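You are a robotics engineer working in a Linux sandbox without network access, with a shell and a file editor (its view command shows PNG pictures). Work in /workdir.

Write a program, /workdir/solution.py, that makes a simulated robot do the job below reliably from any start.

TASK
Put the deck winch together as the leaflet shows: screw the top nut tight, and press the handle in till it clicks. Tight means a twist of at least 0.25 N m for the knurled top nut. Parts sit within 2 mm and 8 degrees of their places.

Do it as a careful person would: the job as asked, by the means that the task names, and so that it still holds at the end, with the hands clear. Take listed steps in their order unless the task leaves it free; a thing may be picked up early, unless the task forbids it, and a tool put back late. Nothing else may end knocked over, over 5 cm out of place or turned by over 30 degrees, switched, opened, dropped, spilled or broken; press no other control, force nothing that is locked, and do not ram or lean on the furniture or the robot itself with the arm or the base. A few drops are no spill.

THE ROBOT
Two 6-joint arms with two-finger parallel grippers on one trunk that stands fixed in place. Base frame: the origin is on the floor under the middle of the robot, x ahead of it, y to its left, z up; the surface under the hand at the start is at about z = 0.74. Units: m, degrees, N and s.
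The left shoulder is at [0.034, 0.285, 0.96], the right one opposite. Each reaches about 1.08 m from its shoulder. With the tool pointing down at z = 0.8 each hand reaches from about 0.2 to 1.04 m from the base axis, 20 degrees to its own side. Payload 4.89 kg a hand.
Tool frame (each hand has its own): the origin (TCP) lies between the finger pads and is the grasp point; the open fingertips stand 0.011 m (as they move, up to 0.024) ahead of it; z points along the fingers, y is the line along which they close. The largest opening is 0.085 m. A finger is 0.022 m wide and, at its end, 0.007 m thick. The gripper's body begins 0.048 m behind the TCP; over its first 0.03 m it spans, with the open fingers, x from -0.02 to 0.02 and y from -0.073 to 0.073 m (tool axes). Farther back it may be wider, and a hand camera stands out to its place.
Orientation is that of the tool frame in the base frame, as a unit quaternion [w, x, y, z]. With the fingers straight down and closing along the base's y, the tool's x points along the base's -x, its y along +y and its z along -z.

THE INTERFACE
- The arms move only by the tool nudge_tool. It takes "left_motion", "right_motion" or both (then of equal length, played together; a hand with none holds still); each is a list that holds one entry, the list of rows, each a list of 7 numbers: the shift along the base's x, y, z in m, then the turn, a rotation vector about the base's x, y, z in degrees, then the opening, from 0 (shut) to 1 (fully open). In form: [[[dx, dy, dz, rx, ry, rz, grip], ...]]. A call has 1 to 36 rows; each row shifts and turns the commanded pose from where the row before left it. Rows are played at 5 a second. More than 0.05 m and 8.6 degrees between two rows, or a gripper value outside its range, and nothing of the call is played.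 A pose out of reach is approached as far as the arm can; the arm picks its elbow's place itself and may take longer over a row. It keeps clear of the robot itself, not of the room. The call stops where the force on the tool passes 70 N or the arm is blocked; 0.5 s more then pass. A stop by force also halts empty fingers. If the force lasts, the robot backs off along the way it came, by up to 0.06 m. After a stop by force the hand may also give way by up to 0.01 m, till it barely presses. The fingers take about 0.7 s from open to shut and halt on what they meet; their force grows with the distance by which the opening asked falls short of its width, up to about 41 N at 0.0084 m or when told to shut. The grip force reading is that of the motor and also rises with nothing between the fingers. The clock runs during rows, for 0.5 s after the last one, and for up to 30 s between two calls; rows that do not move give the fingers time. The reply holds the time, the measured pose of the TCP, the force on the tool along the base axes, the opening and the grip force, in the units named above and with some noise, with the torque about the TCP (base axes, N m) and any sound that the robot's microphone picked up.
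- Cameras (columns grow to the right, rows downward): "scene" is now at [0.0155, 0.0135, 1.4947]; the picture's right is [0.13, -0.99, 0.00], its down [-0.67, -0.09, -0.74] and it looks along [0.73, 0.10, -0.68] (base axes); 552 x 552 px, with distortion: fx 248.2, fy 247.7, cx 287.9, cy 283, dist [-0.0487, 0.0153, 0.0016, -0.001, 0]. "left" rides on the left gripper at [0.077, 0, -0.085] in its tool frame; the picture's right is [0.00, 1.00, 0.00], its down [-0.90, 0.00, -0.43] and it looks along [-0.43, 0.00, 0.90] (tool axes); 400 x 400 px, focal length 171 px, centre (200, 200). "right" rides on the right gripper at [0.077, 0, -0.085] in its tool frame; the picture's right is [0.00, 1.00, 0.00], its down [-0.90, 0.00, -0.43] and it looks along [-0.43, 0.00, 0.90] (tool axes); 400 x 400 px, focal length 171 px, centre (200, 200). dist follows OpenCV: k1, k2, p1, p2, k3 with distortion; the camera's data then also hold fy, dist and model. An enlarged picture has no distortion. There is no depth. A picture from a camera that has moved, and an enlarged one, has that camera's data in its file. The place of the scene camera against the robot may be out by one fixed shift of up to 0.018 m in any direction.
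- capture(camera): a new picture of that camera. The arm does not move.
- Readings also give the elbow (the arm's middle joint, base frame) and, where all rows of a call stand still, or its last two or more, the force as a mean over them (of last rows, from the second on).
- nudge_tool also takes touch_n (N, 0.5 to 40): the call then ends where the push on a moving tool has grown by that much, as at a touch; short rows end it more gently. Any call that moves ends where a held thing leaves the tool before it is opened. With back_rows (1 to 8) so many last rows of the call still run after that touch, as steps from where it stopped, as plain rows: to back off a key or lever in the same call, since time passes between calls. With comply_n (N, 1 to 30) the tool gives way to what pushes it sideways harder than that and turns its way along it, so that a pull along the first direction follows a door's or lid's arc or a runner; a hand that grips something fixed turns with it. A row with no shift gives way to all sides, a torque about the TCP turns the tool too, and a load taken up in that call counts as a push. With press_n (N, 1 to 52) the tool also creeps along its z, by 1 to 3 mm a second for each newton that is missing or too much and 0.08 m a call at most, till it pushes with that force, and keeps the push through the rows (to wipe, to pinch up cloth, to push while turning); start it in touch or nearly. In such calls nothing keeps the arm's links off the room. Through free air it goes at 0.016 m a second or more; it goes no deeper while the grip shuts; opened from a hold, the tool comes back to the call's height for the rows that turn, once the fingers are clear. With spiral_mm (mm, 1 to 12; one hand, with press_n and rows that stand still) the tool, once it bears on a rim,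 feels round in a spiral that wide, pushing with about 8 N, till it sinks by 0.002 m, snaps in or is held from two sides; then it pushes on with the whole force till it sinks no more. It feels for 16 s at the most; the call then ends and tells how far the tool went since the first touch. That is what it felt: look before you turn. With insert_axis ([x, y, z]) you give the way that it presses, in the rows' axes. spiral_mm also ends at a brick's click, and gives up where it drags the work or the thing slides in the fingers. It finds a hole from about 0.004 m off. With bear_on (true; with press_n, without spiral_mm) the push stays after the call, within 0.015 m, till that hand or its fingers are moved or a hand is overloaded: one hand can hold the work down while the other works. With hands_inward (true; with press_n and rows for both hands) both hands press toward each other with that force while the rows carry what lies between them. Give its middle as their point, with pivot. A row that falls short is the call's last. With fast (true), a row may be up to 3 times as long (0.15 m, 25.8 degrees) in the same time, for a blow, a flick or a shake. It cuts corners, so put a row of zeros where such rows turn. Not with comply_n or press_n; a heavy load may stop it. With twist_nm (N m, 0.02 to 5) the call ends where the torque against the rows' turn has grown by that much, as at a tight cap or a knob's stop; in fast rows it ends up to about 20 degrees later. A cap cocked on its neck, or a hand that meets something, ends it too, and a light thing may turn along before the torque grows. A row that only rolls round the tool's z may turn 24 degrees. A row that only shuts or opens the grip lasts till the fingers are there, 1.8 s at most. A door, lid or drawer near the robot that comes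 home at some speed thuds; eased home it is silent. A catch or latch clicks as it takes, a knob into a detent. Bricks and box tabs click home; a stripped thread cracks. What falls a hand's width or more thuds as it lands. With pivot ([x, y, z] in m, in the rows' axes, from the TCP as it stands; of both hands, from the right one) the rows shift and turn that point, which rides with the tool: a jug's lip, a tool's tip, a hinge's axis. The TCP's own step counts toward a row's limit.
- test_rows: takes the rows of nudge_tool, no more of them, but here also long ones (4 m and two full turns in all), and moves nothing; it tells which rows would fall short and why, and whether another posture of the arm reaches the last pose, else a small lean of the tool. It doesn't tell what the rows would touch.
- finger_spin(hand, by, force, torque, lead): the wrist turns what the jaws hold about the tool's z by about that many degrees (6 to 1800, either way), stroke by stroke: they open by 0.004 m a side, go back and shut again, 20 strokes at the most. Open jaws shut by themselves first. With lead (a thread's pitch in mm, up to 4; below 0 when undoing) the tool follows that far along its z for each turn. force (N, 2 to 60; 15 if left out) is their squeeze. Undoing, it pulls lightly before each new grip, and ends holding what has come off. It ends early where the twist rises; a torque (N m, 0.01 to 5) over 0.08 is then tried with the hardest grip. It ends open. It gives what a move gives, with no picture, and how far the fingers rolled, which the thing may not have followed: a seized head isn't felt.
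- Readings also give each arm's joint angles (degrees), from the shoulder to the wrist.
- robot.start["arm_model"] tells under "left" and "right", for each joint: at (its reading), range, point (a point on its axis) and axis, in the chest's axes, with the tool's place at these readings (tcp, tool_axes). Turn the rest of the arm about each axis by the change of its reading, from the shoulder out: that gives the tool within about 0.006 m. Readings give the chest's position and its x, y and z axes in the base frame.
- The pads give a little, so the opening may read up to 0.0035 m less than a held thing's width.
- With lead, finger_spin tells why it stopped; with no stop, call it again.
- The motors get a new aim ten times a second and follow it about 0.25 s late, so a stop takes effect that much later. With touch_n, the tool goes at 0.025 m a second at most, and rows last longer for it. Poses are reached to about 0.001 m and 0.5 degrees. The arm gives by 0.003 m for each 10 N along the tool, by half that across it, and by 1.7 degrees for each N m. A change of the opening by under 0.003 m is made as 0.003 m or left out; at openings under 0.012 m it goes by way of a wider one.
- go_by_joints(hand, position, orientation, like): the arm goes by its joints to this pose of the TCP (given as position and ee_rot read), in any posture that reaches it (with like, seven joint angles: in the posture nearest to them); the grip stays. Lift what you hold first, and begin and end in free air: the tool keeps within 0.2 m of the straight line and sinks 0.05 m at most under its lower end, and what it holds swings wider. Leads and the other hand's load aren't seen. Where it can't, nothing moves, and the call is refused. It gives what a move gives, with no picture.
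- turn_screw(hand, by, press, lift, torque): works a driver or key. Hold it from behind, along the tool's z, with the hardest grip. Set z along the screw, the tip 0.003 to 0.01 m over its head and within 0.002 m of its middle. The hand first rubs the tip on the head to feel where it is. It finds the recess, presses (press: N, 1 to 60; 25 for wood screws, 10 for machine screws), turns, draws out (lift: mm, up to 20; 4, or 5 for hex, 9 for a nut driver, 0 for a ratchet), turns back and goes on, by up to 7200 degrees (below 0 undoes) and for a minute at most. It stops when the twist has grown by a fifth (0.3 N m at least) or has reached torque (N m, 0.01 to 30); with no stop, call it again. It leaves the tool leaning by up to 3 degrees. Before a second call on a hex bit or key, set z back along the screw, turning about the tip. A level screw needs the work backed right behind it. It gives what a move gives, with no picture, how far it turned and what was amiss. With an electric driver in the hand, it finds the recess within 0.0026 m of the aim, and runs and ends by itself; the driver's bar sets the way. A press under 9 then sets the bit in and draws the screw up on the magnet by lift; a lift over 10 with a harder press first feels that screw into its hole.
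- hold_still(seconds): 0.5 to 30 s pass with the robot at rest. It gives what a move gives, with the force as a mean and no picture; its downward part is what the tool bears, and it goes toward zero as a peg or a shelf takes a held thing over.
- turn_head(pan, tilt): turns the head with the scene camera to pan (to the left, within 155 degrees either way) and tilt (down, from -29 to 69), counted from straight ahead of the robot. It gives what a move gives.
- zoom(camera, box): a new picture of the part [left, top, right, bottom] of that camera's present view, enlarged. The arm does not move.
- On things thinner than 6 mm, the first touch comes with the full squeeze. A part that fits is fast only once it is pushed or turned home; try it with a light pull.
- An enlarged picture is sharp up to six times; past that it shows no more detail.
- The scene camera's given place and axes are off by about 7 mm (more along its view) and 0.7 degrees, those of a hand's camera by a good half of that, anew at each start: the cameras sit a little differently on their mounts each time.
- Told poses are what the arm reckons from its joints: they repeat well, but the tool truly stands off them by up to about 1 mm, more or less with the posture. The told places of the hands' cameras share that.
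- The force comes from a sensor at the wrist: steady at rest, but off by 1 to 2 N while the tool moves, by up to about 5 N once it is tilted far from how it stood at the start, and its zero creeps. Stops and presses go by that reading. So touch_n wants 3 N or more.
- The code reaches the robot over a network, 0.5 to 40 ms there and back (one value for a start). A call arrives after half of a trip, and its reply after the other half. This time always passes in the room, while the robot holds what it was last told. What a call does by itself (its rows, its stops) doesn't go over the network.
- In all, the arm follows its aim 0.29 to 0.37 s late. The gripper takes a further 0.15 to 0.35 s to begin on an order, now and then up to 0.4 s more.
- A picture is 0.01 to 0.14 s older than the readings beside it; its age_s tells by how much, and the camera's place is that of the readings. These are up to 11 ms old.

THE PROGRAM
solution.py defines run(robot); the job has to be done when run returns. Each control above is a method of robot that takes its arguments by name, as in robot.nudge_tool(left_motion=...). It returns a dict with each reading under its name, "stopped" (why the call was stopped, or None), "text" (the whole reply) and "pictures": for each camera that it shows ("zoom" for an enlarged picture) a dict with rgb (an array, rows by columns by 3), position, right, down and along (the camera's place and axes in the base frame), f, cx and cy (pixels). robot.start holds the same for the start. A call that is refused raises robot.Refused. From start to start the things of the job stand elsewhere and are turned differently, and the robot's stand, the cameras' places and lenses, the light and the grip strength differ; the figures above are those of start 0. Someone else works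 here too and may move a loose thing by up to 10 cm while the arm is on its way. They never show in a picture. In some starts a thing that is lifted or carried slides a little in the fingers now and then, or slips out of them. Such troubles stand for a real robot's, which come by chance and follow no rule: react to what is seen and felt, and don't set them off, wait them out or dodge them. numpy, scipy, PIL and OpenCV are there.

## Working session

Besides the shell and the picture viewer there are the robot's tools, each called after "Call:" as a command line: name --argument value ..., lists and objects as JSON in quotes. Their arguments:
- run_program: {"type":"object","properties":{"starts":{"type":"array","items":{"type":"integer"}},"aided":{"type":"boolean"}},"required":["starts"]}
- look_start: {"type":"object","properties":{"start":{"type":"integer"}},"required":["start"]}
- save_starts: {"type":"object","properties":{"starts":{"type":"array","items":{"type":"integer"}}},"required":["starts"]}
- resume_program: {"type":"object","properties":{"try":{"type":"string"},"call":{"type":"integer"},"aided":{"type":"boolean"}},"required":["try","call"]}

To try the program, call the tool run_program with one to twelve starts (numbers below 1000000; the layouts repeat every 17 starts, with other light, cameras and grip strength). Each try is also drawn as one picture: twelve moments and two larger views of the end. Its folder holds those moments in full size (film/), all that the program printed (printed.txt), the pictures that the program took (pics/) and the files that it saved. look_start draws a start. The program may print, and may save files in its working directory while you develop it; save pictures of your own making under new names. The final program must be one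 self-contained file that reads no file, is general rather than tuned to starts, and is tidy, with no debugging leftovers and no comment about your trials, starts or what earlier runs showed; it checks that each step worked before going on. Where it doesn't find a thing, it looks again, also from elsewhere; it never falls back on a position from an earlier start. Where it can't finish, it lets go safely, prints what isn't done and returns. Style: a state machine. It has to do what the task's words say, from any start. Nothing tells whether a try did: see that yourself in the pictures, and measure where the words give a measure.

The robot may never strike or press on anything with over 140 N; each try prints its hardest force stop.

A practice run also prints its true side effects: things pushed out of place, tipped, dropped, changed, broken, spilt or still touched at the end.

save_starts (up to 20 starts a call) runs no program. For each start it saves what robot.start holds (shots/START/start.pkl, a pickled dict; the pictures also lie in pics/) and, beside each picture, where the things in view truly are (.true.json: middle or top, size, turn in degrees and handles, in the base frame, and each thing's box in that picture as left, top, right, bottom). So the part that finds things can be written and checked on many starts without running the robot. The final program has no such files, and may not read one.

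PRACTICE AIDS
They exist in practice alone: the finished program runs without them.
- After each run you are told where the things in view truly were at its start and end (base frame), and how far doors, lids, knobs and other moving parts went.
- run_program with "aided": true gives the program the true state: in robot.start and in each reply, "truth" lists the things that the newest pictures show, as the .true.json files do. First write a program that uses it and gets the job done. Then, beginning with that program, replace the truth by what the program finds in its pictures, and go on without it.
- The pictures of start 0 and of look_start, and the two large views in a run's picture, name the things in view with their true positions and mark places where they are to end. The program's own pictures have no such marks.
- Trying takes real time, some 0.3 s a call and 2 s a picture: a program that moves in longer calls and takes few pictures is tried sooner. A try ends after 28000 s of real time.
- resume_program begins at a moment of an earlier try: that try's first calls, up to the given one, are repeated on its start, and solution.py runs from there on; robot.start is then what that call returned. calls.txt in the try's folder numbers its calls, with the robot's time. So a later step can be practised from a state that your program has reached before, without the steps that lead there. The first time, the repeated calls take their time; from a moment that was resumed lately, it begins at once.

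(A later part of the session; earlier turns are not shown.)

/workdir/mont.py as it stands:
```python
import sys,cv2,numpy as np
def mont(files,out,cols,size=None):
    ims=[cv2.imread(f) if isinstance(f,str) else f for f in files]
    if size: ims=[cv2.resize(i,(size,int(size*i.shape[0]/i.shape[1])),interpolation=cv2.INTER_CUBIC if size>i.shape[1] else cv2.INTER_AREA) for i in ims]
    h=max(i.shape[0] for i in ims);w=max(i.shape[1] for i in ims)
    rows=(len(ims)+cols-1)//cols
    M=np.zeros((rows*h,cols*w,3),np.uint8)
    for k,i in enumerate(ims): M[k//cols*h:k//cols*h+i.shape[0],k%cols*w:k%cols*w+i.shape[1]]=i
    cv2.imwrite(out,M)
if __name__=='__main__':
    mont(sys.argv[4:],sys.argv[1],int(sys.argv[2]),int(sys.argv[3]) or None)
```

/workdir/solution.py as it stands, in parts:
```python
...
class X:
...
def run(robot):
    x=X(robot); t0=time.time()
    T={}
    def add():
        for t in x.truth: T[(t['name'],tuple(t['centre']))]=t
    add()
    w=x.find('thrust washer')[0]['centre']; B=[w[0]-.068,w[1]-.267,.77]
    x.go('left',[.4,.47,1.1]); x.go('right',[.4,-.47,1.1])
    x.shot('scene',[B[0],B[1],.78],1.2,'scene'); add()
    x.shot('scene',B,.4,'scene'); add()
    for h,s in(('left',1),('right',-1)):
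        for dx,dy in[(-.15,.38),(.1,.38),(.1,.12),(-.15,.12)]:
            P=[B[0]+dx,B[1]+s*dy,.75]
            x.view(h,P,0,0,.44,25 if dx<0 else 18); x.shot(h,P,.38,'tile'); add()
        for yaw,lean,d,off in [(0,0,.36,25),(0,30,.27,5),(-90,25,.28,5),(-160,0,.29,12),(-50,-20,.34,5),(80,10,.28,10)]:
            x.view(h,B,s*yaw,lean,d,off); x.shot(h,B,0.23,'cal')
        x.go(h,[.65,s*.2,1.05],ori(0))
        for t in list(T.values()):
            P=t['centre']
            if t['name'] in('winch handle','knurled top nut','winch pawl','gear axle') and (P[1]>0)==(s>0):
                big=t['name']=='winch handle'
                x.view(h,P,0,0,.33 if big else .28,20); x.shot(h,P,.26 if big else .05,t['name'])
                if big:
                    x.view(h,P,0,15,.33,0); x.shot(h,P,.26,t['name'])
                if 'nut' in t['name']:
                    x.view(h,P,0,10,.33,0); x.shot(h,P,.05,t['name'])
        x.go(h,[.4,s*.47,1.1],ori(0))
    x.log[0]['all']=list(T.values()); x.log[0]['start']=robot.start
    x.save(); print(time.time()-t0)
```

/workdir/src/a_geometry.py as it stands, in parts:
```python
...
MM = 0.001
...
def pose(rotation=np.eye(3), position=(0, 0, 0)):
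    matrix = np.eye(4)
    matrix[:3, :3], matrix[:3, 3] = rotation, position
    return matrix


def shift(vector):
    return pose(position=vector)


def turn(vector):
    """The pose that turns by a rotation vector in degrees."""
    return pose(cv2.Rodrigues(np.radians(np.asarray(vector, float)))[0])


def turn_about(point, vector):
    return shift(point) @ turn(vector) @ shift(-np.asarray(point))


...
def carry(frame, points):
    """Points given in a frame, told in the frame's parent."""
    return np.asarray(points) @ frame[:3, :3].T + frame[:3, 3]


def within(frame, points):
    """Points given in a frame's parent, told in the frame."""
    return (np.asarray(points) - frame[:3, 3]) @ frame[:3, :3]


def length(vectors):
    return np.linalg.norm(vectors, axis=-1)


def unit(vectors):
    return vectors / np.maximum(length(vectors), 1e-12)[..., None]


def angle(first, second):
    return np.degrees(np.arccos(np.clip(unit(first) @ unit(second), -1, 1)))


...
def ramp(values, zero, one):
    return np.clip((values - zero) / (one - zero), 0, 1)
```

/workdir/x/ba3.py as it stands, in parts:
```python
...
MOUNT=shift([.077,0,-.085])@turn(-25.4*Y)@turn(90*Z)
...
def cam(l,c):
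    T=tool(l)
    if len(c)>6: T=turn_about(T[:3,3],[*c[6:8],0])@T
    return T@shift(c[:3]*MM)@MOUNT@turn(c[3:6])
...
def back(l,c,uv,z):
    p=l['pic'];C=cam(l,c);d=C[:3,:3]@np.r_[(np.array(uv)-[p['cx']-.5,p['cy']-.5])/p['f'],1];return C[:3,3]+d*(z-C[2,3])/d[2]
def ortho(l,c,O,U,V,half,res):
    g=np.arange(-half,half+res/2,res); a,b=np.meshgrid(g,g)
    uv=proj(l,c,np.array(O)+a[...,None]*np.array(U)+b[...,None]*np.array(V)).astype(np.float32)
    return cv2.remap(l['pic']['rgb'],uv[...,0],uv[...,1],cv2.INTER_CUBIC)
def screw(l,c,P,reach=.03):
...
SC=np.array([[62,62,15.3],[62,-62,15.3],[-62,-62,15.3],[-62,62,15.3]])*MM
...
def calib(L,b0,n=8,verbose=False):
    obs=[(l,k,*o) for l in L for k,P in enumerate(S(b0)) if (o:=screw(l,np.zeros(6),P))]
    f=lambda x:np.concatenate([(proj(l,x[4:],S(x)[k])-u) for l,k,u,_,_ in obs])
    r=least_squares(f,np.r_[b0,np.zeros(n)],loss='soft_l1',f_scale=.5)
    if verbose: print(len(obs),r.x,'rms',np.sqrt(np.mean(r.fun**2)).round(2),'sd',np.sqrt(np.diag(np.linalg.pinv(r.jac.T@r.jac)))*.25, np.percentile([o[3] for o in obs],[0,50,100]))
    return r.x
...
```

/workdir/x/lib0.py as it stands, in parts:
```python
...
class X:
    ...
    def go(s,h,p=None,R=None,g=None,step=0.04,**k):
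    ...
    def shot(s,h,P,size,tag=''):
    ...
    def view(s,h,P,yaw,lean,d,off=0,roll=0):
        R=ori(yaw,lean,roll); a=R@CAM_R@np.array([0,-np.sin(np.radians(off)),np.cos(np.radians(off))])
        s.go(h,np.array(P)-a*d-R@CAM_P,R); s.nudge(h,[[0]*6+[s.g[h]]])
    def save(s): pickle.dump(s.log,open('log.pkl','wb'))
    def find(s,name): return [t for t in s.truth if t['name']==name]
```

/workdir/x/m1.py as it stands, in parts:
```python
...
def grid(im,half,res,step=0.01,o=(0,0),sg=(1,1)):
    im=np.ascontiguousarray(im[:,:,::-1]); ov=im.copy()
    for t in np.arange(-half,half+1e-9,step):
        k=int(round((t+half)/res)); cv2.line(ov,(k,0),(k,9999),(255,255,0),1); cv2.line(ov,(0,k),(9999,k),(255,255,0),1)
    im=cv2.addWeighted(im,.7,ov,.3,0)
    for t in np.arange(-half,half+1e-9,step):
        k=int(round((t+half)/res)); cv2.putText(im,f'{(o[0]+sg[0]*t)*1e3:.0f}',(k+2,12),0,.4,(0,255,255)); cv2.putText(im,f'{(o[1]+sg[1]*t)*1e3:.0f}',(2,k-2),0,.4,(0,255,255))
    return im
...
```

```bash
cd /workdir
cat > x/m2.py <<'E'
import ba3
from ba3 import *
from m1 import grid
ba3.SC[:,2]=.0147
L=pickle.load(open('runs/004_start0/log.pkl','rb'))
x=calib(L[:10],np.array([790,0,740,0.]),8); c=x[4:]; B=x[:3]*MM; z0=B[2]; print(x)
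def top(i,uv,h,half,yaw=0,step=.002):
    P=back(L[i],c,uv,z0+h*MM); R=turn(yaw*Z)[:3,:3]
    return grid(ortho(L[i],c,P,R@X,-R@Y,half,half/250),half,half/250,step,sg=(1,-1))
def at(i,P,half,step=.002):
    return grid(ortho(L[i],c,B+np.array(P)*MM,X,-Y,half,half/250),half,half/250,step,o=np.array(P)*MM,sg=(1,-1))
ims=[top(14,[161,192],20,.012,99),top(15,[161,188],28,.008,0,.001),top(16,[161,190],14,.016),top(17,[163,190],25.5,.024,0,.003),top(18,[158,188],29,.03,0,.003),
 at(13,[-32,4,31],.014),at(12,[32,-4,31],.014),at(5,[-32,4,31],.014),at(2,[-32,4,31],.014),at(10,[0,32,33],.012),at(2,[0,32,33],.012),at(1,[0,0,134],.012)]
mont(ims,'v/a.png',4)
E
python3 x/m2.py
```

```text
[790.4668  -1.1786 740.5461  -0.1344  -2.194    7.1786   4.7351   0.185    0.1553  -0.2011   0.021   -0.2774]
```

View /workdir/v/a.png

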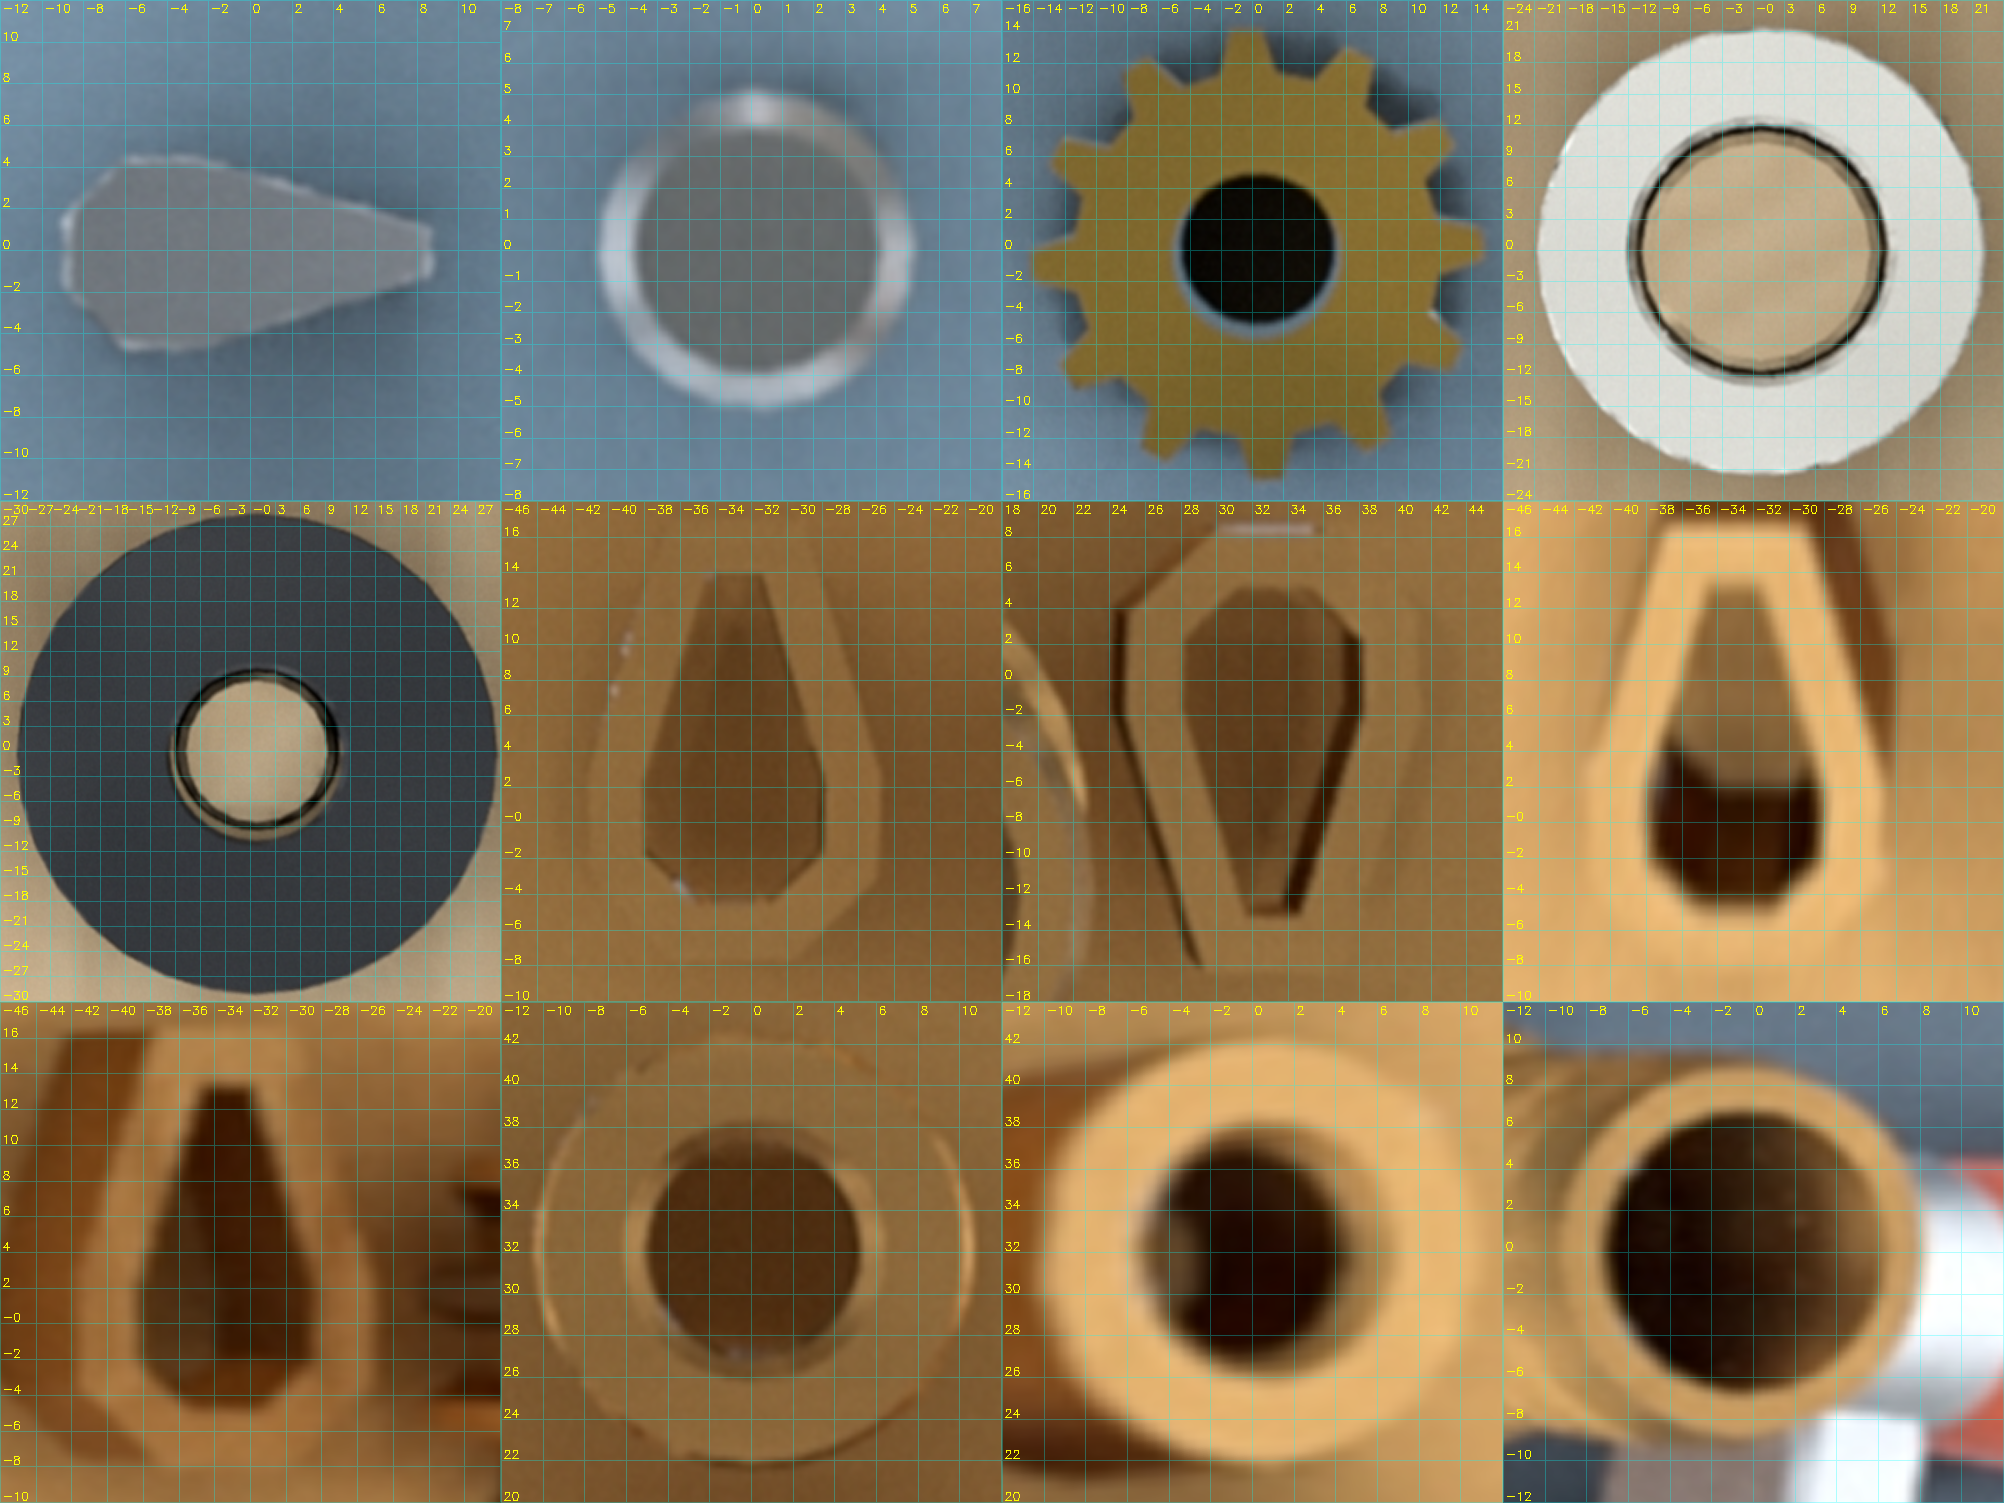

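```bash
cd /workdir; cat > x/e4.py <<'E'
def run(robot):
    x=X(robot)
    x.go('left',[.4,.47,1.1]); h='right'; s=-1; B=[.69,-.05,.77]
    for yaw,lean,d,off in [(0,0,.32,25),(0,30,.27,5),(-90,25,.28,5),(-160,0,.29,12),(-50,-10,.32,5),(60,10,.28,10)]:
        x.view(h,B,s*yaw,lean,d,off); x.shot(h,B,0.23,'cal')
    P=x.find('winch handle')[0]['centre']
    x.view(h,P,0,0,.3,25); x.shot(h,P,.22,'handle')
    for dy in(-.078,.078):
        Q=np.add(P,[-.02 if dy<0 else 0,dy,0]); x.view(h,Q,0,0,.26,25); x.shot(h,Q,.05 if dy<0 else .12,'handle')
    Q=np.add(P,[-.02,0,0]); x.view(h,Q,0,40,.26,0); x.shot(h,Q,.22,'handle'); x.shot(h,Q+[0,-.078,0],.05,'handle')
    P=x.find('winch drum')[0]['centre']
    x.go(h,[.45,-.2,.95]); x.view(h,P,0,55,.25,0); x.shot(h,P,.16,'drum')
    x.save()
E
cat x/lib0.py x/e4.py > solution.py
```

```text
(no output)
```

Call:
run_program --starts '[13]' --aided true

```text
start 13: the program ran to its end; ended at 39 s after 36 calls; force stops 0; side effects: none; picture: runs/007_start13/film.png
truly, at the start (base frame, m): gear axle middle [0.447, 0.09, 0.754], turned -62.0 degrees; winch gear middle [0.454, 0.034, 0.747], turned -76.0 degrees; winch pawl middle [0.84, -0.051, 0.75], turned 92.0 degrees; roller bearing middle [0.663, -0.4, 0.751], turned 4.0 degrees; gear axle middle [0.725, 0.29, 0.754], turned 125.0 degrees; winch gear middle [0.755, 0.363, 0.747], turned 86.0 degrees; winch pawl middle [0.813, -0.135, 0.75], turned -87.0 degrees; roller bearing middle [0.764, -0.198, 0.751], turned 89.0 degrees; thrust washer middle [0.758, 0.217, 0.763], turned -90.0 degrees; bearing spacer middle [0.898, -0.017, 0.746], turned -110.0 degrees; winch drum middle [0.56, -0.207, 0.784], turned -88.0 degrees; top ring middle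 [0.755, 0.125, 0.765], turned -90.0 degrees; knurled top nut middle [0.617, 0.342, 0.746], turned -96.0 degrees; winch handle middle [0.61, -0.028, 0.755], turned 97.0 degrees; winch parts board middle [0.71, 0.165, 0.753], turned -90.0 degrees; handle rest middle [0.775, -0.36, 0.754], turned -90.0 degrees
truly, at the end (base frame, m): gear axle middle [0.447, 0.09, 0.754], turned -62.0 degrees; winch gear middle [0.454, 0.034, 0.747], turned -76.0 degrees; winch pawl middle [0.84, -0.051, 0.75], turned 92.0 degrees; roller bearing middle [0.663, -0.4, 0.751], turned 4.0 degrees; gear axle middle [0.725, 0.29, 0.754], turned 125.0 degrees; winch gear middle [0.755, 0.363, 0.747], turned 86.0 degrees; winch pawl middle [0.813, -0.135, 0.75], turned -87.0 degrees; roller bearing middle [0.764, -0.198, 0.751], turned 89.0 degrees; thrust washer middle [0.758, 0.217, 0.763], turned -90.0 degrees; bearing spacer middle [0.898, -0.017, 0.746], turned -110.0 degrees; winch drum middle [0.56, -0.207, 0.784], turned -88.0 degrees; top ring middle [0.755, 0.125, 0.765], turned -90.0 degrees; knurled top nut middle [0.617, 0.342, 0.746], turned -96.0 degrees; winch handle middle [0.61, -0.028, 0.755], turned 97.0 degrees; handle rest middle [0.775, -0.36, 0.754], turned -90.0 degrees
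```

```bash
cd /workdir; cat > x/m3.py <<'E'
import ba3
from ba3 import *
from m1 import grid
L=pickle.load(open('runs/007_start13/log.pkl','rb'))
x=calib(L[:6],np.array([690,-50,740,0.]),8,1); c=x[4:]; B=x[:3]*MM; z0=B[2]
T={t['name']:t for l in L for t in l['truth']}
H=np.array(T['winch handle']['centre']); u=turn(97*Z)[:3,0]; w=np.cross(u,Z); w=unit(w+Z*.035)
O=H-.077*u-.0515*w
def at(i,P,U,V,o,half,step): return grid(ortho(L[i],c,P+U*o[0]+V*o[1],U,-V,half,half/300),half,half/300,step,o=o,sg=(1,-1))
D=np.array(T['winch drum']['centre'])-.044*Z
mont([at(6,O,u,w,(.08,.05),.1,.01),at(7,O,u,w,(.005,.02),.025,.005),at(8,O,u,w,(.155,.06),.05,.005),at(9,O+.025*w,u,Z,(.08,0),.1,.01),at(10,O,u,Z,(0,0),.03,.005),at(11,D,Y,Z,(0,.04),.06,.01)],'v/a.png',3)
E
python3 x/m3.py
```

```text
24 [689.8821 -49.7128 738.9481   0.1752   2.5039   2.6794  -2.4239  -0.2052   0.316   -0.515   -0.0099   0.1036] rms 0.19 sd [0.2107 0.1952 0.2141 0.0699 0.3968 0.4086 0.3206 0.0724 0.077  0.0557 0.0509 0.0559] [5.0398 5.2951 5.4659]
```

View /workdir/v/a.png

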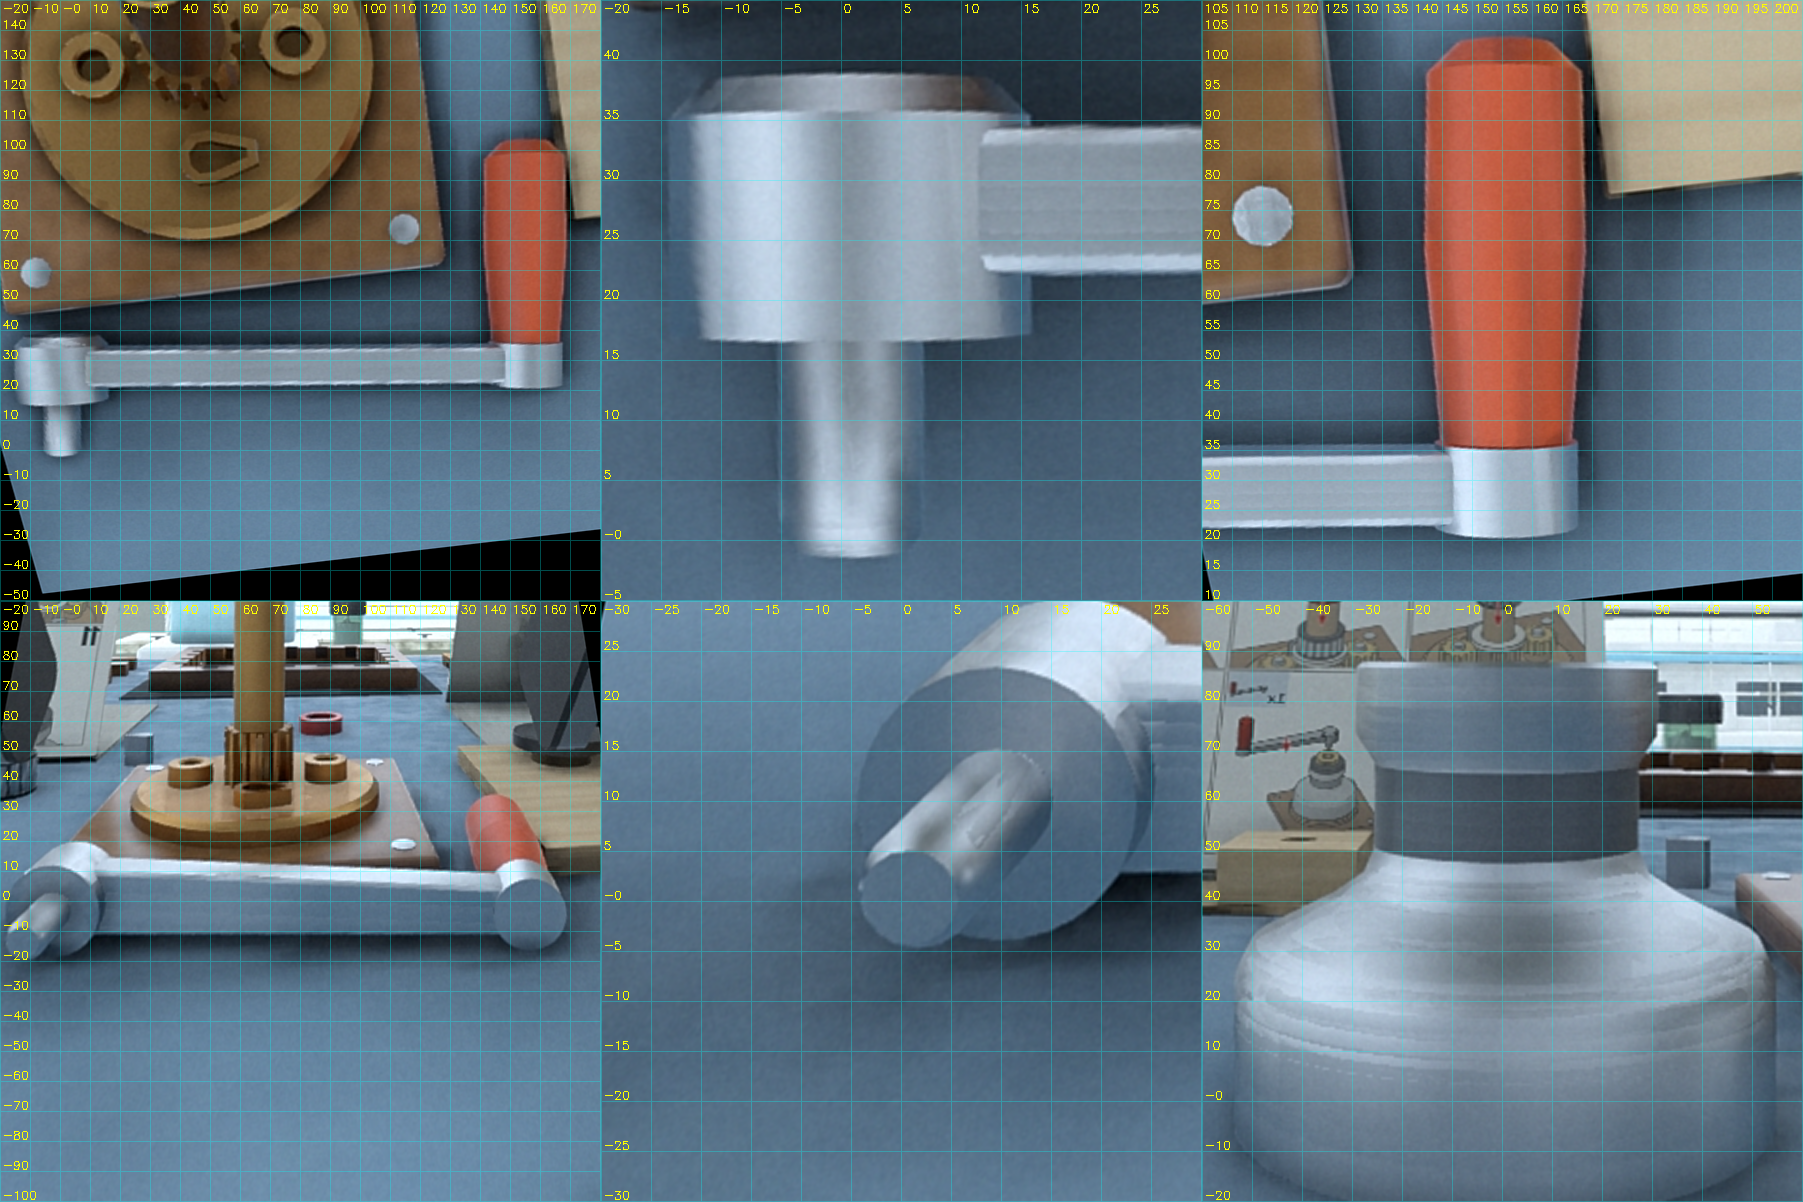

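```bash
cd /workdir; cat > src/b_shapes.py <<'E'

# ---------------------------------------------------------------- models of the things

def lathe(profile, at=(0, 0), sides=48):
    """Rings of a turned solid; the (radius, height) profile runs outward, up and inward."""
    angles = np.linspace(0, 2 * np.pi, sides, endpoint=False)
    return np.array([np.c_[at[0] + radius * np.cos(angles), at[1] + radius * np.sin(angles),
                           np.full(sides, height)] for radius, height in profile])


def tube(inner, outer, top, foot=0, at=(0, 0)):
    return lathe([(inner, foot), (outer, foot), (outer, top), (inner, top), (inner, foot)], at)


def prism(outline, foot, top, hole=None):
    """Rings of an anticlockwise outline drawn upward, with or without a hole through it."""
    outline = np.array(outline, float)
    core = np.broadcast_to(outline.mean(0), outline.shape) if hole is None else hole
    levels = [(core, foot), (outline, foot), (outline, top), (core, top), (core, foot)]
    return np.array([np.c_[ring, np.full(len(ring), height)] for ring, height in levels])


def block(x0, x1, y0, y1, foot, top):
    return prism([(x0, y0), (x1, y0), (x1, y1), (x0, y1)], foot, top)


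def slab(outline, x0, x1):
    """A (y, z) outline drawn out along x."""
    return prism(outline, x0, x1)[..., [2, 0, 1]]


def mirrored(lower_half):
    return np.array(lower_half + [(x, -y) for x, y in reversed(lower_half)], float)


def toothed(count, root, tip, bore, top):
    angles = np.radians((np.arange(count)[:, None] * 360 / count + [-8.6, -3.6, 3.6, 8.6]).ravel())
    spokes = np.c_[np.cos(angles), np.sin(angles)]
    return prism(spokes * np.tile([root, tip, tip, root], count)[:, None], 0, top, spokes * bore)


class Shape:
    """A solid made of coloured stacks of rings, sampled over its faces and along its edges."""

    def __init__(self, name, spacing, *pieces):
        self.name, self.spacing = name, spacing * MM
        faces, edges, colours = [], [], []
        for colour, rings in pieces:
            ahead = np.roll(rings, -1, 1)
            quads = np.stack([rings[:-1], ahead[:-1], ahead[1:], rings[1:]], 2) * MM
            normals = unit(np.cross(quads[:, :, 2] - quads[:, :, 0], quads[:, :, 3] - quads[:, :, 1]))
            faces.append(self._face_samples(quads, normals))
            edges.append(self._edge_samples(quads, normals))
            colours += [colour] * len(faces[-1])
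        self.points, self.normals = np.concatenate(faces).transpose(1, 0, 2)
        self.edge_points, self.edge_steps, *self.edge_sides = np.concatenate(edges).transpose(1, 0, 2)
        self.sharp = (self.edge_sides[0] * self.edge_sides[1]).sum(1) < 0.8
        self.colours = np.array(colours)
        self.low, self.high = self.edge_points.min(0), self.edge_points.max(0)
        self.middle, self.size = (self.low + self.high) / 2, length(self.high - self.low)

    def _fractions(self, span):
        count = max(1, int(np.ceil(span / self.spacing)))
        return (np.arange(count) + 0.5) / count

    def _face_samples(self, quads, normals):
        samples = []
        for (a, b, c, d), normal in zip(quads.reshape(-1, 4, 3), normals.reshape(-1, 3)):
            if length(normal) > 0.5:
                across = self._fractions(1.5 * max(length(b - a), length(c - d)))[:, None, None]
                along = self._fractions(1.5 * max(length(d - a), length(c - b)))[None, :, None]
                near, far = a + across * (b - a), d + across * (c - d)
                points = (near + along * (far - near)).reshape(-1, 3)
                samples.append(np.stack([points, np.broadcast_to(normal, points.shape)], 1))
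        samples = np.concatenate(samples)
        cells = np.c_[np.floor(samples[:, 0] / self.spacing), np.round(samples[:, 1])]
        return samples[np.sort(np.unique(cells, axis=0, return_index=True)[1])]

    def _edge_samples(self, quads, normals):
        samples = []
        for corner, neighbours in (1, np.roll(normals, 1, 0)), (3, np.roll(normals, 1, 1)):
            for quad, one, other in zip(quads.reshape(-1, 4, 3), normals.reshape(-1, 3), neighbours.reshape(-1, 3)):
                span = quad[corner] - quad[0]
                if length(span) > 1e-6 and length(np.cross(one, other)) > 0.02:
                    fractions = self._fractions(length(span))
                    samples += [(quad[0] + part * span, span / len(fractions), one, other) for part in fractions]
        return np.array(samples)


PAWL_OUTLINE = mirrored([(-4.5, -1.9), (-1.9, -4.5), (1.9, -4.5), (13, -1.2)])
POCKET = carry(turn(-90 * Z), prism(mirrored([(-8, -3.3), (-3.3, -8), (2.4, -8), (16.5, -3.8)]), 24, 32,
                                    mirrored([(-5, -2.1), (-2.1, -5), (2, -5), (13.5, -1.6)]))) + 33 * X
SCREWS = np.array([(x, y, 15) for x in (-62, 62) for y in (-62, 62)]) * MM
CRANK = 155

BASE = Shape('base', 2,
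             ('brown', block(-75, 75, -75, 75, 0, 14)),
             ('brass', lathe([(57, 14), (57, 22), (55, 24), (16.5, 24), (16.5, 48), (12, 48), (12, 110), (9.7, 111),
                              (9.7, 133), (9, 134), (6.8, 134), (6.8, 116), (0, 116), (0, 14), (57, 14)])),
             ('brass', tube(5.7, 10.5, 34, 24, (0, 32))), ('brass', tube(5.7, 10.5, 34, 24, (0, -32))),
             ('brass', POCKET), ('brass', POCKET * [-1, -1, 1]),
             *[('steel', lathe([(0, 14), (5.4, 14), (0, 15.5), (0, 14)], screw[:2] / MM, 16)) for screw in SCREWS])
BOARD = Shape('parts board', 3,
              ('wood', block(-95, 95, -85, 85, 0, 12)),
              ('wood', lathe([(0, 12), (16, 12), (16, 21), (11.5, 21), (11.5, 26), (0, 26), (0, 12)], (-52, 48))),
              ('wood', lathe([(0, 12), (20, 12), (20, 21), (9, 21), (9, 26), (0, 26), (0, 12)], (40, 45))))
REST = Shape('handle rest', 3,
             ('wood', block(-100, -50, -25, 25, 0, 23)), ('wood', block(-50, 60, -25, 25, 0, 6)),
             ('wood', block(60, 100, -25, 25, 0, 28)))
LEAFLET = Shape('leaflet', 8,
                ('paper', block(-210, 210, -96, 96, 0, 2)),
                ('paper', slab([(-96, 2), (-92, 2), (4, 263), (0, 265)], -210, 210)),
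                *[('paper', slab([(-90, 2), (85, 2), (-18, 200)], x - 2, x + 2)) for x in (-126, 126)])

AXLE = Shape('gear axle', 1, ('steel', lathe([(0, 0), (3.9, 0), (5, 1.1), (5, 26.9), (3.9, 28), (0, 28), (0, 0)])))
GEAR = Shape('gear', 1, ('gold', toothed(12, 11.7, 14.4, 5.3, 14)))
PAWL = Shape('pawl', 1, ('steel', prism(PAWL_OUTLINE, 0, 20)))
WASHER = Shape('thrust washer', 1.5, ('white', tube(12.5, 21.5, 5)))
BEARING = Shape('roller bearing', 1.5, ('black', tube(12.5, 18, 22)))
SPACER = Shape('bearing spacer', 1.5, ('red', tube(12.5, 17, 12)))
DRUM = Shape('drum', 2.5, ('steel', lathe([(49, 0), (53, 0), (53, 27), (48, 35), (28, 49), (26, 53), (26, 70), (30, 78),
                                           (30, 87), (29, 88), (18.5, 88), (18.5, 29), (49, 26), (49, 0)])))
RING = Shape('top ring', 1.5, ('black', tube(10.4, 29, 8)))
NUT = Shape('top nut', 1.5, ('gold', tube(10.2, 19.5, 12)))
HANDLE = Shape('handle', 2,
               ('steel', lathe([(0, 0), (5, 0), (6.1, 1.2), (6.1, 17.5), (15, 17.5), (15, 36), (11, 39), (0, 39), (0, 0)])),
               ('steel', prism(mirrored([(10, -11), (CRANK - 8, -8.5)]), 23, 35)),
               ('steel', tube(0, 12, 36, 22, (CRANK, 0))),
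               ('red', lathe([(0, 36), (11.3, 36), (13.3, 70), (13, 98.5), (9, 103), (0, 103), (0, 36)], (CRANK, 0))))


@dataclass(eq=False)
class Body:
    """A thing at a place, and how well the pictures bear that out."""
    shape: Shape
    frame: np.ndarray
    score: float = 0.0

    @cached_property
    def points(self):
        return carry(self.frame, self.shape.points)

    @property
    def middle(self):
        return carry(self.frame, self.shape.middle)

    @property
    def axis(self):
        return self.frame[:3, 2]

    def moved(self, motion):
        return Body(self.shape, motion @ self.frame, self.score)

E
cat > src/c_vision.py <<'E'

# ---------------------------------------------------------------- pictures

# Colours as soft ranges of (lightness, warmth, greenness), each counted from the bench top's.
COLOURS = {}
CHANNELS = np.float32([[1 / 3, 1 / 3, 1 / 3], [1, 0, -1], [-0.5, 1, -0.5]])


def sample(image, pixels):
    pixels = np.asarray(pixels, np.float32)
    return cv2.remap(image, pixels[..., 0], pixels[..., 1], cv2.INTER_LINEAR)


def spread_out(weights, count):
    """Indices of about so many items, evenly spaced by weight."""
    total = np.cumsum(weights)
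    return np.searchsorted(total, (np.arange(count) + 0.5) / count * total[-1]) if len(total) else np.zeros(0, int)


class View:
    """A picture and the pose of the camera that took it."""

    def __init__(self, rgb, focal, centre, frame, screens=()):
        self.rgb, self.focal, self.centre, self.frame = rgb, focal, np.array(centre, float), frame
        self.screens = screens
        self.width = len(rgb)
        self.bench_tint = np.zeros(3, np.float32)
        self._colours, self._depths = {}, {}

    @property
    def eye(self):
        return self.frame[:3, 3]

    def project(self, points):
        local = within(self.frame, points)
        depth = np.maximum(local[..., 2], MM)
        return self.focal * local[..., :2] / depth[..., None] + self.centre, depth

    def ray(self, pixels):
        slopes = (np.asarray(pixels) - self.centre) / self.focal
        return np.concatenate([slopes, np.ones_like(slopes[..., :1])], -1) @ self.frame[:3, :3].T

    def at_height(self, pixels, height):
        ray = self.ray(pixels)
        return self.eye + ray * (height - self.eye[2]) / ray[..., 2:]

    def pixels_per_metre(self, point):
        return self.focal / self.project(point)[1]

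    def holds(self, pixels, border=2):
        return ((pixels > border) & (pixels < self.width - 1 - border)).all(-1)

    def shrunk(self, factor):
        if factor < 1.3:
            return self
        width = round(self.width / factor)
        scale = width / self.width
        small = View(cv2.resize(self.rgb, (width, width), interpolation=cv2.INTER_AREA), self.focal * scale,
                     (self.centre + 0.5) * scale - 0.5, self.frame, self.screens)
        small.bench_tint = self.bench_tint
        return small

    @cached_property
    def tint(self):
        return cv2.GaussianBlur(np.log(self.rgb.astype(np.float32) + 20) @ CHANNELS.T, (0, 0), 0.9)

    def colour(self, name):
        """How well each pixel agrees with a named colour, from 0 to 1."""
        if name not in self._colours:
            relative = (self.tint - self.bench_tint).transpose(2, 0, 1)
            self._colours[name] = np.prod([np.minimum(ramp(channel, a, b), ramp(channel, d, c))
                                           for channel, (a, b, c, d) in zip(relative, COLOURS[name])], 0)
        return self._colours[name]

    @cached_property
    def gradients(self):
        """Each pixel's edge energy, and the same resolved along twice the edge's angle."""
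        weighted = self.tint * np.float32([1, 1.6, 1.6])
        across, down = (cv2.Sobel(weighted, -1, *order, scale=1 / 8) for order in ((1, 0), (0, 1)))
        return np.dstack([(across ** 2 + down ** 2).sum(2), (across ** 2 - down ** 2).sum(2), 2 * (across * down).sum(2)])

    @cached_property
    def faint(self):
        """The energy below which an edge counts for little."""
        return 0.018 ** 2 + 6 * float(np.percentile(self.gradients[::3, ::3, 0], 30))

    @cached_property
    def grain(self):
        return self.gradients[..., 1:] / (self.gradients[..., :1] + self.faint)

    @cached_property
    def soft_grain(self):
        return cv2.GaussianBlur(self.grain, (0, 0), 1.2)

    def depth_map(self, body):
        """Coarse depths of a body's near side: the map, its corner and the size of a cell."""
        pixels, depth = self.project(body.points)
        cell = max(1.0, 1.5 * body.shape.spacing * self.focal / max(depth.min(), 0.05))
        pixels = np.clip(pixels, -2 * cell, self.width + 2 * cell)
        corner = pixels.min(0) - 2 * cell
        cells = ((pixels - corner) / cell).astype(int)
        depths = np.full(cells.max(0) + 3, 9, np.float32)
        np.minimum.at(depths.reshape(-1), cells[:, 0] * depths.shape[1] + cells[:, 1], depth.astype(np.float32))
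        return cv2.dilate(depths, cv2.getStructuringElement(cv2.MORPH_CROSS, (3, 3))), corner, cell

    def visible(self, points, own=None, others=()):
        """Which points are in the picture and hidden by neither a body nor the hand."""
        pixels, depth = self.project(points)
        seen = self.holds(pixels)
        for body in others:
            if body not in self._depths:
                self._depths[body] = self.depth_map(body) if self.holds(self.project(body.points[::9])[0]).any() else None
        maps = [(self._depths[body], body) for body in others if self._depths[body]]
        for (depths, corner, cell), body in maps + ([(self.depth_map(own), own)] if own else []):
            cells = np.clip(((pixels - corner) / cell).astype(int), 0, np.array(depths.shape) - 1)
            seen &= depth < depths[cells[:, 0], cells[:, 1]] + 2 * body.shape.spacing
        for frame, low, high in self.screens:
            eye = within(frame, self.eye)
            bounds = (np.array([low, high])[:, None] - eye) / (within(frame, points) - eye + 1e-9)
            seen &= bounds.min(0).max(1) > np.minimum(bounds.max(0).min(1), 1)
        return seen


class Outline:
    """What a body would show in a view: points on its edges and on its faces."""

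    def __init__(self, body, view, others=(), count=160):
        shape, eye = body.shape, within(body.frame, view.eye)
        one, other = (((eye - shape.edge_points) * side).sum(1) > 0 for side in shape.edge_sides)
        edges = np.flatnonzero((one != other) | (one & shape.sharp))
        shown = length(np.cross(shape.edge_steps[edges], unit(eye - shape.edge_points[edges])))
        edges = edges[spread_out(shown, count)]
        facing = (unit(eye - shape.points) * shape.normals).sum(1)
        skyward = ramp(shape.normals @ body.frame[2, :3], -0.02, 0.6)
        faces = spread_out(np.maximum(facing, 0) * np.where(shape.colours == 'steel', skyward + 1e-3, 1), count // 2)

        points = carry(body.frame, np.r_[shape.edge_points[edges], shape.points[faces]])
        seen = view.visible(points, body, others)
        edges, faces = edges[seen[:len(edges)]], faces[seen[len(edges):]]
        self.view, self.share = view, seen[-(count // 2):].mean()
        self.points, face_points = np.split(points[seen], [len(edges)])
        self.pixels, self.face_pixels = view.project(self.points)[0], view.project(face_points)[0]
        self.face_colours = shape.colours[faces]
        along = unit(view.project(self.points + shape.edge_steps[edges] @ body.frame[:3, :3].T)[0] - self.pixels)
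        self.normals = along[:, ::-1] * [1, -1]
        self.doubled = np.c_[self.normals[:, 0] ** 2 - self.normals[:, 1] ** 2, 2 * self.normals.prod(1)]

    @property
    def usable(self):
        return len(self.points) >= 8 and len(self.face_pixels) >= 4

    def agreement(self, shifts=np.zeros((1, 2)), soft=False):
        """How well the edges and the colours match the picture, for each shift in pixels."""
        if not self.usable:
            return np.zeros((2, len(shifts)))
        grain = sample(self.view.soft_grain if soft else self.view.grain, self.pixels[:, None] + shifts)
        colours = [sample(self.view.colour(name), self.face_pixels[self.face_colours == name][:, None] + shifts)
                   for name in set(self.face_colours)]
        return np.array([(grain * self.doubled[:, None]).sum(2).mean(0), np.concatenate(colours).mean(0)])

    def score(self, shifts=np.zeros((1, 2)), soft=False):
        edges, colours = self.agreement(shifts, soft)
        return (edges + 0.15) * (0.2 + 0.8 * colours) * ramp(self.share, 0, 0.4)

    def matches(self, reach):
        """For each edge point, the nearest good edge of the picture within so many pixels, and a weight."""
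        steps = np.arange(-np.ceil(reach) - 1, np.ceil(reach) + 2)
        lines = self.pixels[:, None] + steps[:, None] * self.normals[:, None]
        aside = self.normals[:, None, ::-1] * [1.5, -1.5]
        energy = np.mean([sample(self.view.gradients, lines + side * aside) for side in (-1, 0, 1)], 0)
        aligned = (energy[..., 1:] * self.doubled[:, None]).sum(2)
        height = np.sqrt(np.maximum(energy[..., 0] + aligned, 0))
        before, here, after = height[:, :-2], height[:, 1:-1], height[:, 2:]
        quality = np.maximum(aligned / (energy[..., 0] + 2 * self.view.faint), 0)[:, 1:-1]
        quality *= (here >= before) & (here > after)
        best = np.arange(len(lines)), (quality * np.exp(-(steps[1:-1] / reach) ** 2)).argmax(1)
        offsets = steps[1:-1][best[1]] + ((after - before) / np.maximum(2 * (2 * here - before - after), 1e-9))[best].clip(-1, 1)
        return self.pixels + offsets[:, None] * self.normals, quality[best]


def rate(body, views, others=()):
    """The body with its score over the views that show it."""
    outlines = [Outline(body, view, others) for view in views]
    weights = [outline.share + 0.15 for outline in outlines]
    return Body(body.shape, body.frame, float(np.average([outline.score()[0] for outline in outlines], weights=weights)))


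def freedom(shifts, turns, axes=np.eye(4)):
    """The ways in which a fit may move a body: so many mm along and degrees about three axes."""
    return np.kron(np.eye(2), axes[:3, :3]) * np.r_[np.array(shifts) * MM, np.radians(turns)]


ON_THE_LEVEL = freedom((20, 20, 0), (0, 0, 30))
ANY_WAY = freedom((20, 20, 10), (20, 20, 20))


def fit(body, views, ways, others=(), reaches=(5, 4, 3, 2, 2)):
    """Moves a body till its edges lie on those of the pictures."""
    pivot, start, amounts = body.middle, body, np.zeros(6)
    for reach in reaches:
        outlines = [outline for view in views if (outline := Outline(body, view, others, 240)).usable]
        found = [(outline, within(body.frame, outline.points), *outline.matches(reach)) for outline in outlines]
        for slack in reach, reach / 2, reach / 3:
            stiffness, pull = 8 * np.eye(6), -8 * amounts
            for outline, local, targets, weights in found:
                view, points = outline.view, carry(body.frame, local)
                pixels, depth = view.project(points)
                gaps = ((targets - pixels) * outline.normals).sum(1)
                outward = ((pixels - view.centre) * outline.normals).sum(1)
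                slopes = np.c_[view.focal * outline.normals, -outward] / depth[:, None] @ view.frame[:3, :3].T
                rows = np.c_[slopes, np.cross(points - body.middle, slopes)] @ ways
                weighted = rows.T * (weights / (1 + (gaps / slack) ** 2))
                stiffness += weighted @ rows
                pull += weighted @ gaps
            amounts = amounts + np.linalg.solve(stiffness, pull)
            motion = ways @ amounts
            body = start.moved(shift(motion[:3]) @ turn_about(pivot, np.degrees(motion[3:])))
    return rate(body, views, others)


def slide(body, view, reach, others=()):
    """The body at its best place within a level distance, keeping its attitude."""
    span = min(reach * view.pixels_per_metre(body.middle), view.width / 2)
    steps = np.arange(-np.ceil(span / 1.5), np.ceil(span / 1.5) + 1) * 1.5
    shifts = np.stack(np.meshgrid(steps, steps), -1).reshape(-1, 2)
    scores = Outline(body, view, others, 90).score(shifts, soft=True)
    place = view.at_height(view.project(body.middle)[0] + shifts[scores.argmax()], body.middle[2])
    return Body(body.shape, shift(place - body.middle) @ body.frame, float(scores.max()))


def best_of(bodies, count=None):
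    ranked = sorted(bodies, key=lambda body: -body.score)
    return ranked[:count] if count else ranked[0]

E
cat > x/dv.py <<'E'
import sys,pickle,glob,time
sys.path[:0]=['.','x']
t0=time.time()
for f in sorted(glob.glob('src/[a-y]_*.py')): exec(compile(open(f).read(),f,'exec'))
from mont import mont
np.set_printoptions(precision=3,suppress=True,linewidth=170)
NAMES={'gear axle':AXLE,'winch gear':GEAR,'winch pawl':PAWL,'thrust washer':WASHER,'roller bearing':BEARING,'bearing spacer':SPACER,'winch drum':DRUM,'top ring':RING,'knurled top nut':NUT,'winch handle':HANDLE,'winch parts board':BOARD,'handle rest':REST,'leaflet':LEAFLET}
def tbody(t):
    s=NAMES[t['name']]; return Body(s,shift(t['centre'])@turn(t['yaw']*Z)@shift(-s.middle))
def draw(view,bodies,k=2,others=None,col=(0,255,0),text=''):
    im=cv2.resize(view.rgb[:,:,::-1],None,fx=k,fy=k,interpolation=cv2.INTER_CUBIC)
    for b in bodies:
        o=Outline(b,view,[c for c in (bodies if others is None else others) if c is not b],int(np.clip(b.shape.size*view.pixels_per_metre(b.middle)*k*.8,60,900)))
        for p in o.pixels: cv2.circle(im,tuple(np.round(((p+.5)*k-.5)*4).astype(int)),3,col,-1,cv2.LINE_AA,2)
    cv2.putText(im,text,(3,14),0,.45,(0,255,255),1)
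    return im
E
cat > x/m4.py <<'E'
from dv import *
print(time.time()-t0,[(s.name,len(s.points),len(s.edge_points)) for s in list(NAMES.values())+[BASE]])
import ba3
ims=[]
for s,b0,idx in((3,[740,50,740,0.],[0,4,19]),(1,[790,-100,740,0.],[0,3,17])):
    L=pickle.load(open(f'runs/006_start{s}/log.pkl','rb'))
    C={h:ba3.calib([l for l in L if l['h']==h and l['tag']=='cal'],np.array(b0))[4:] for h in('left','right')}
    bodies=[tbody(t) for t in L[0]['all'] if t['name'] in NAMES and t['tilt']==0]+[Body(BASE,shift(np.array(b0[:3])*MM))]
    for i in idx:
        l=L[i];p=l['pic']
        F=ba3.cam(l,C[l['h']]) if l['h']!='scene' else pose(np.array([p['right'],p['down'],p['along']]).T,p['position'])
        v=View(p['rgb'],p['f'],(p['cx']-.5,p['cy']-.5),F); ims.append(draw(v,bodies,660/v.width))
mont(ims,'v/a.png',3)
E
python3 x/m4.py
```

```text
1.435157060623169 [('gear axle', 1152, 1632), ('gear', 3566, 1728), ('pawl', 1180, 254), ('thrust washer', 1472, 768), ('roller bearing', 2620, 1824), ('bearing spacer', 1584, 1152), ('drum', 9624, 5136), ('top ring', 3168, 960), ('top nut', 1952, 1056), ('handle', 6438, 4184), ('parts board', 9308, 1460), ('handle rest', 3908, 556), ('leaflet', 8386, 982), ('base', 24424, 7488)]
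```

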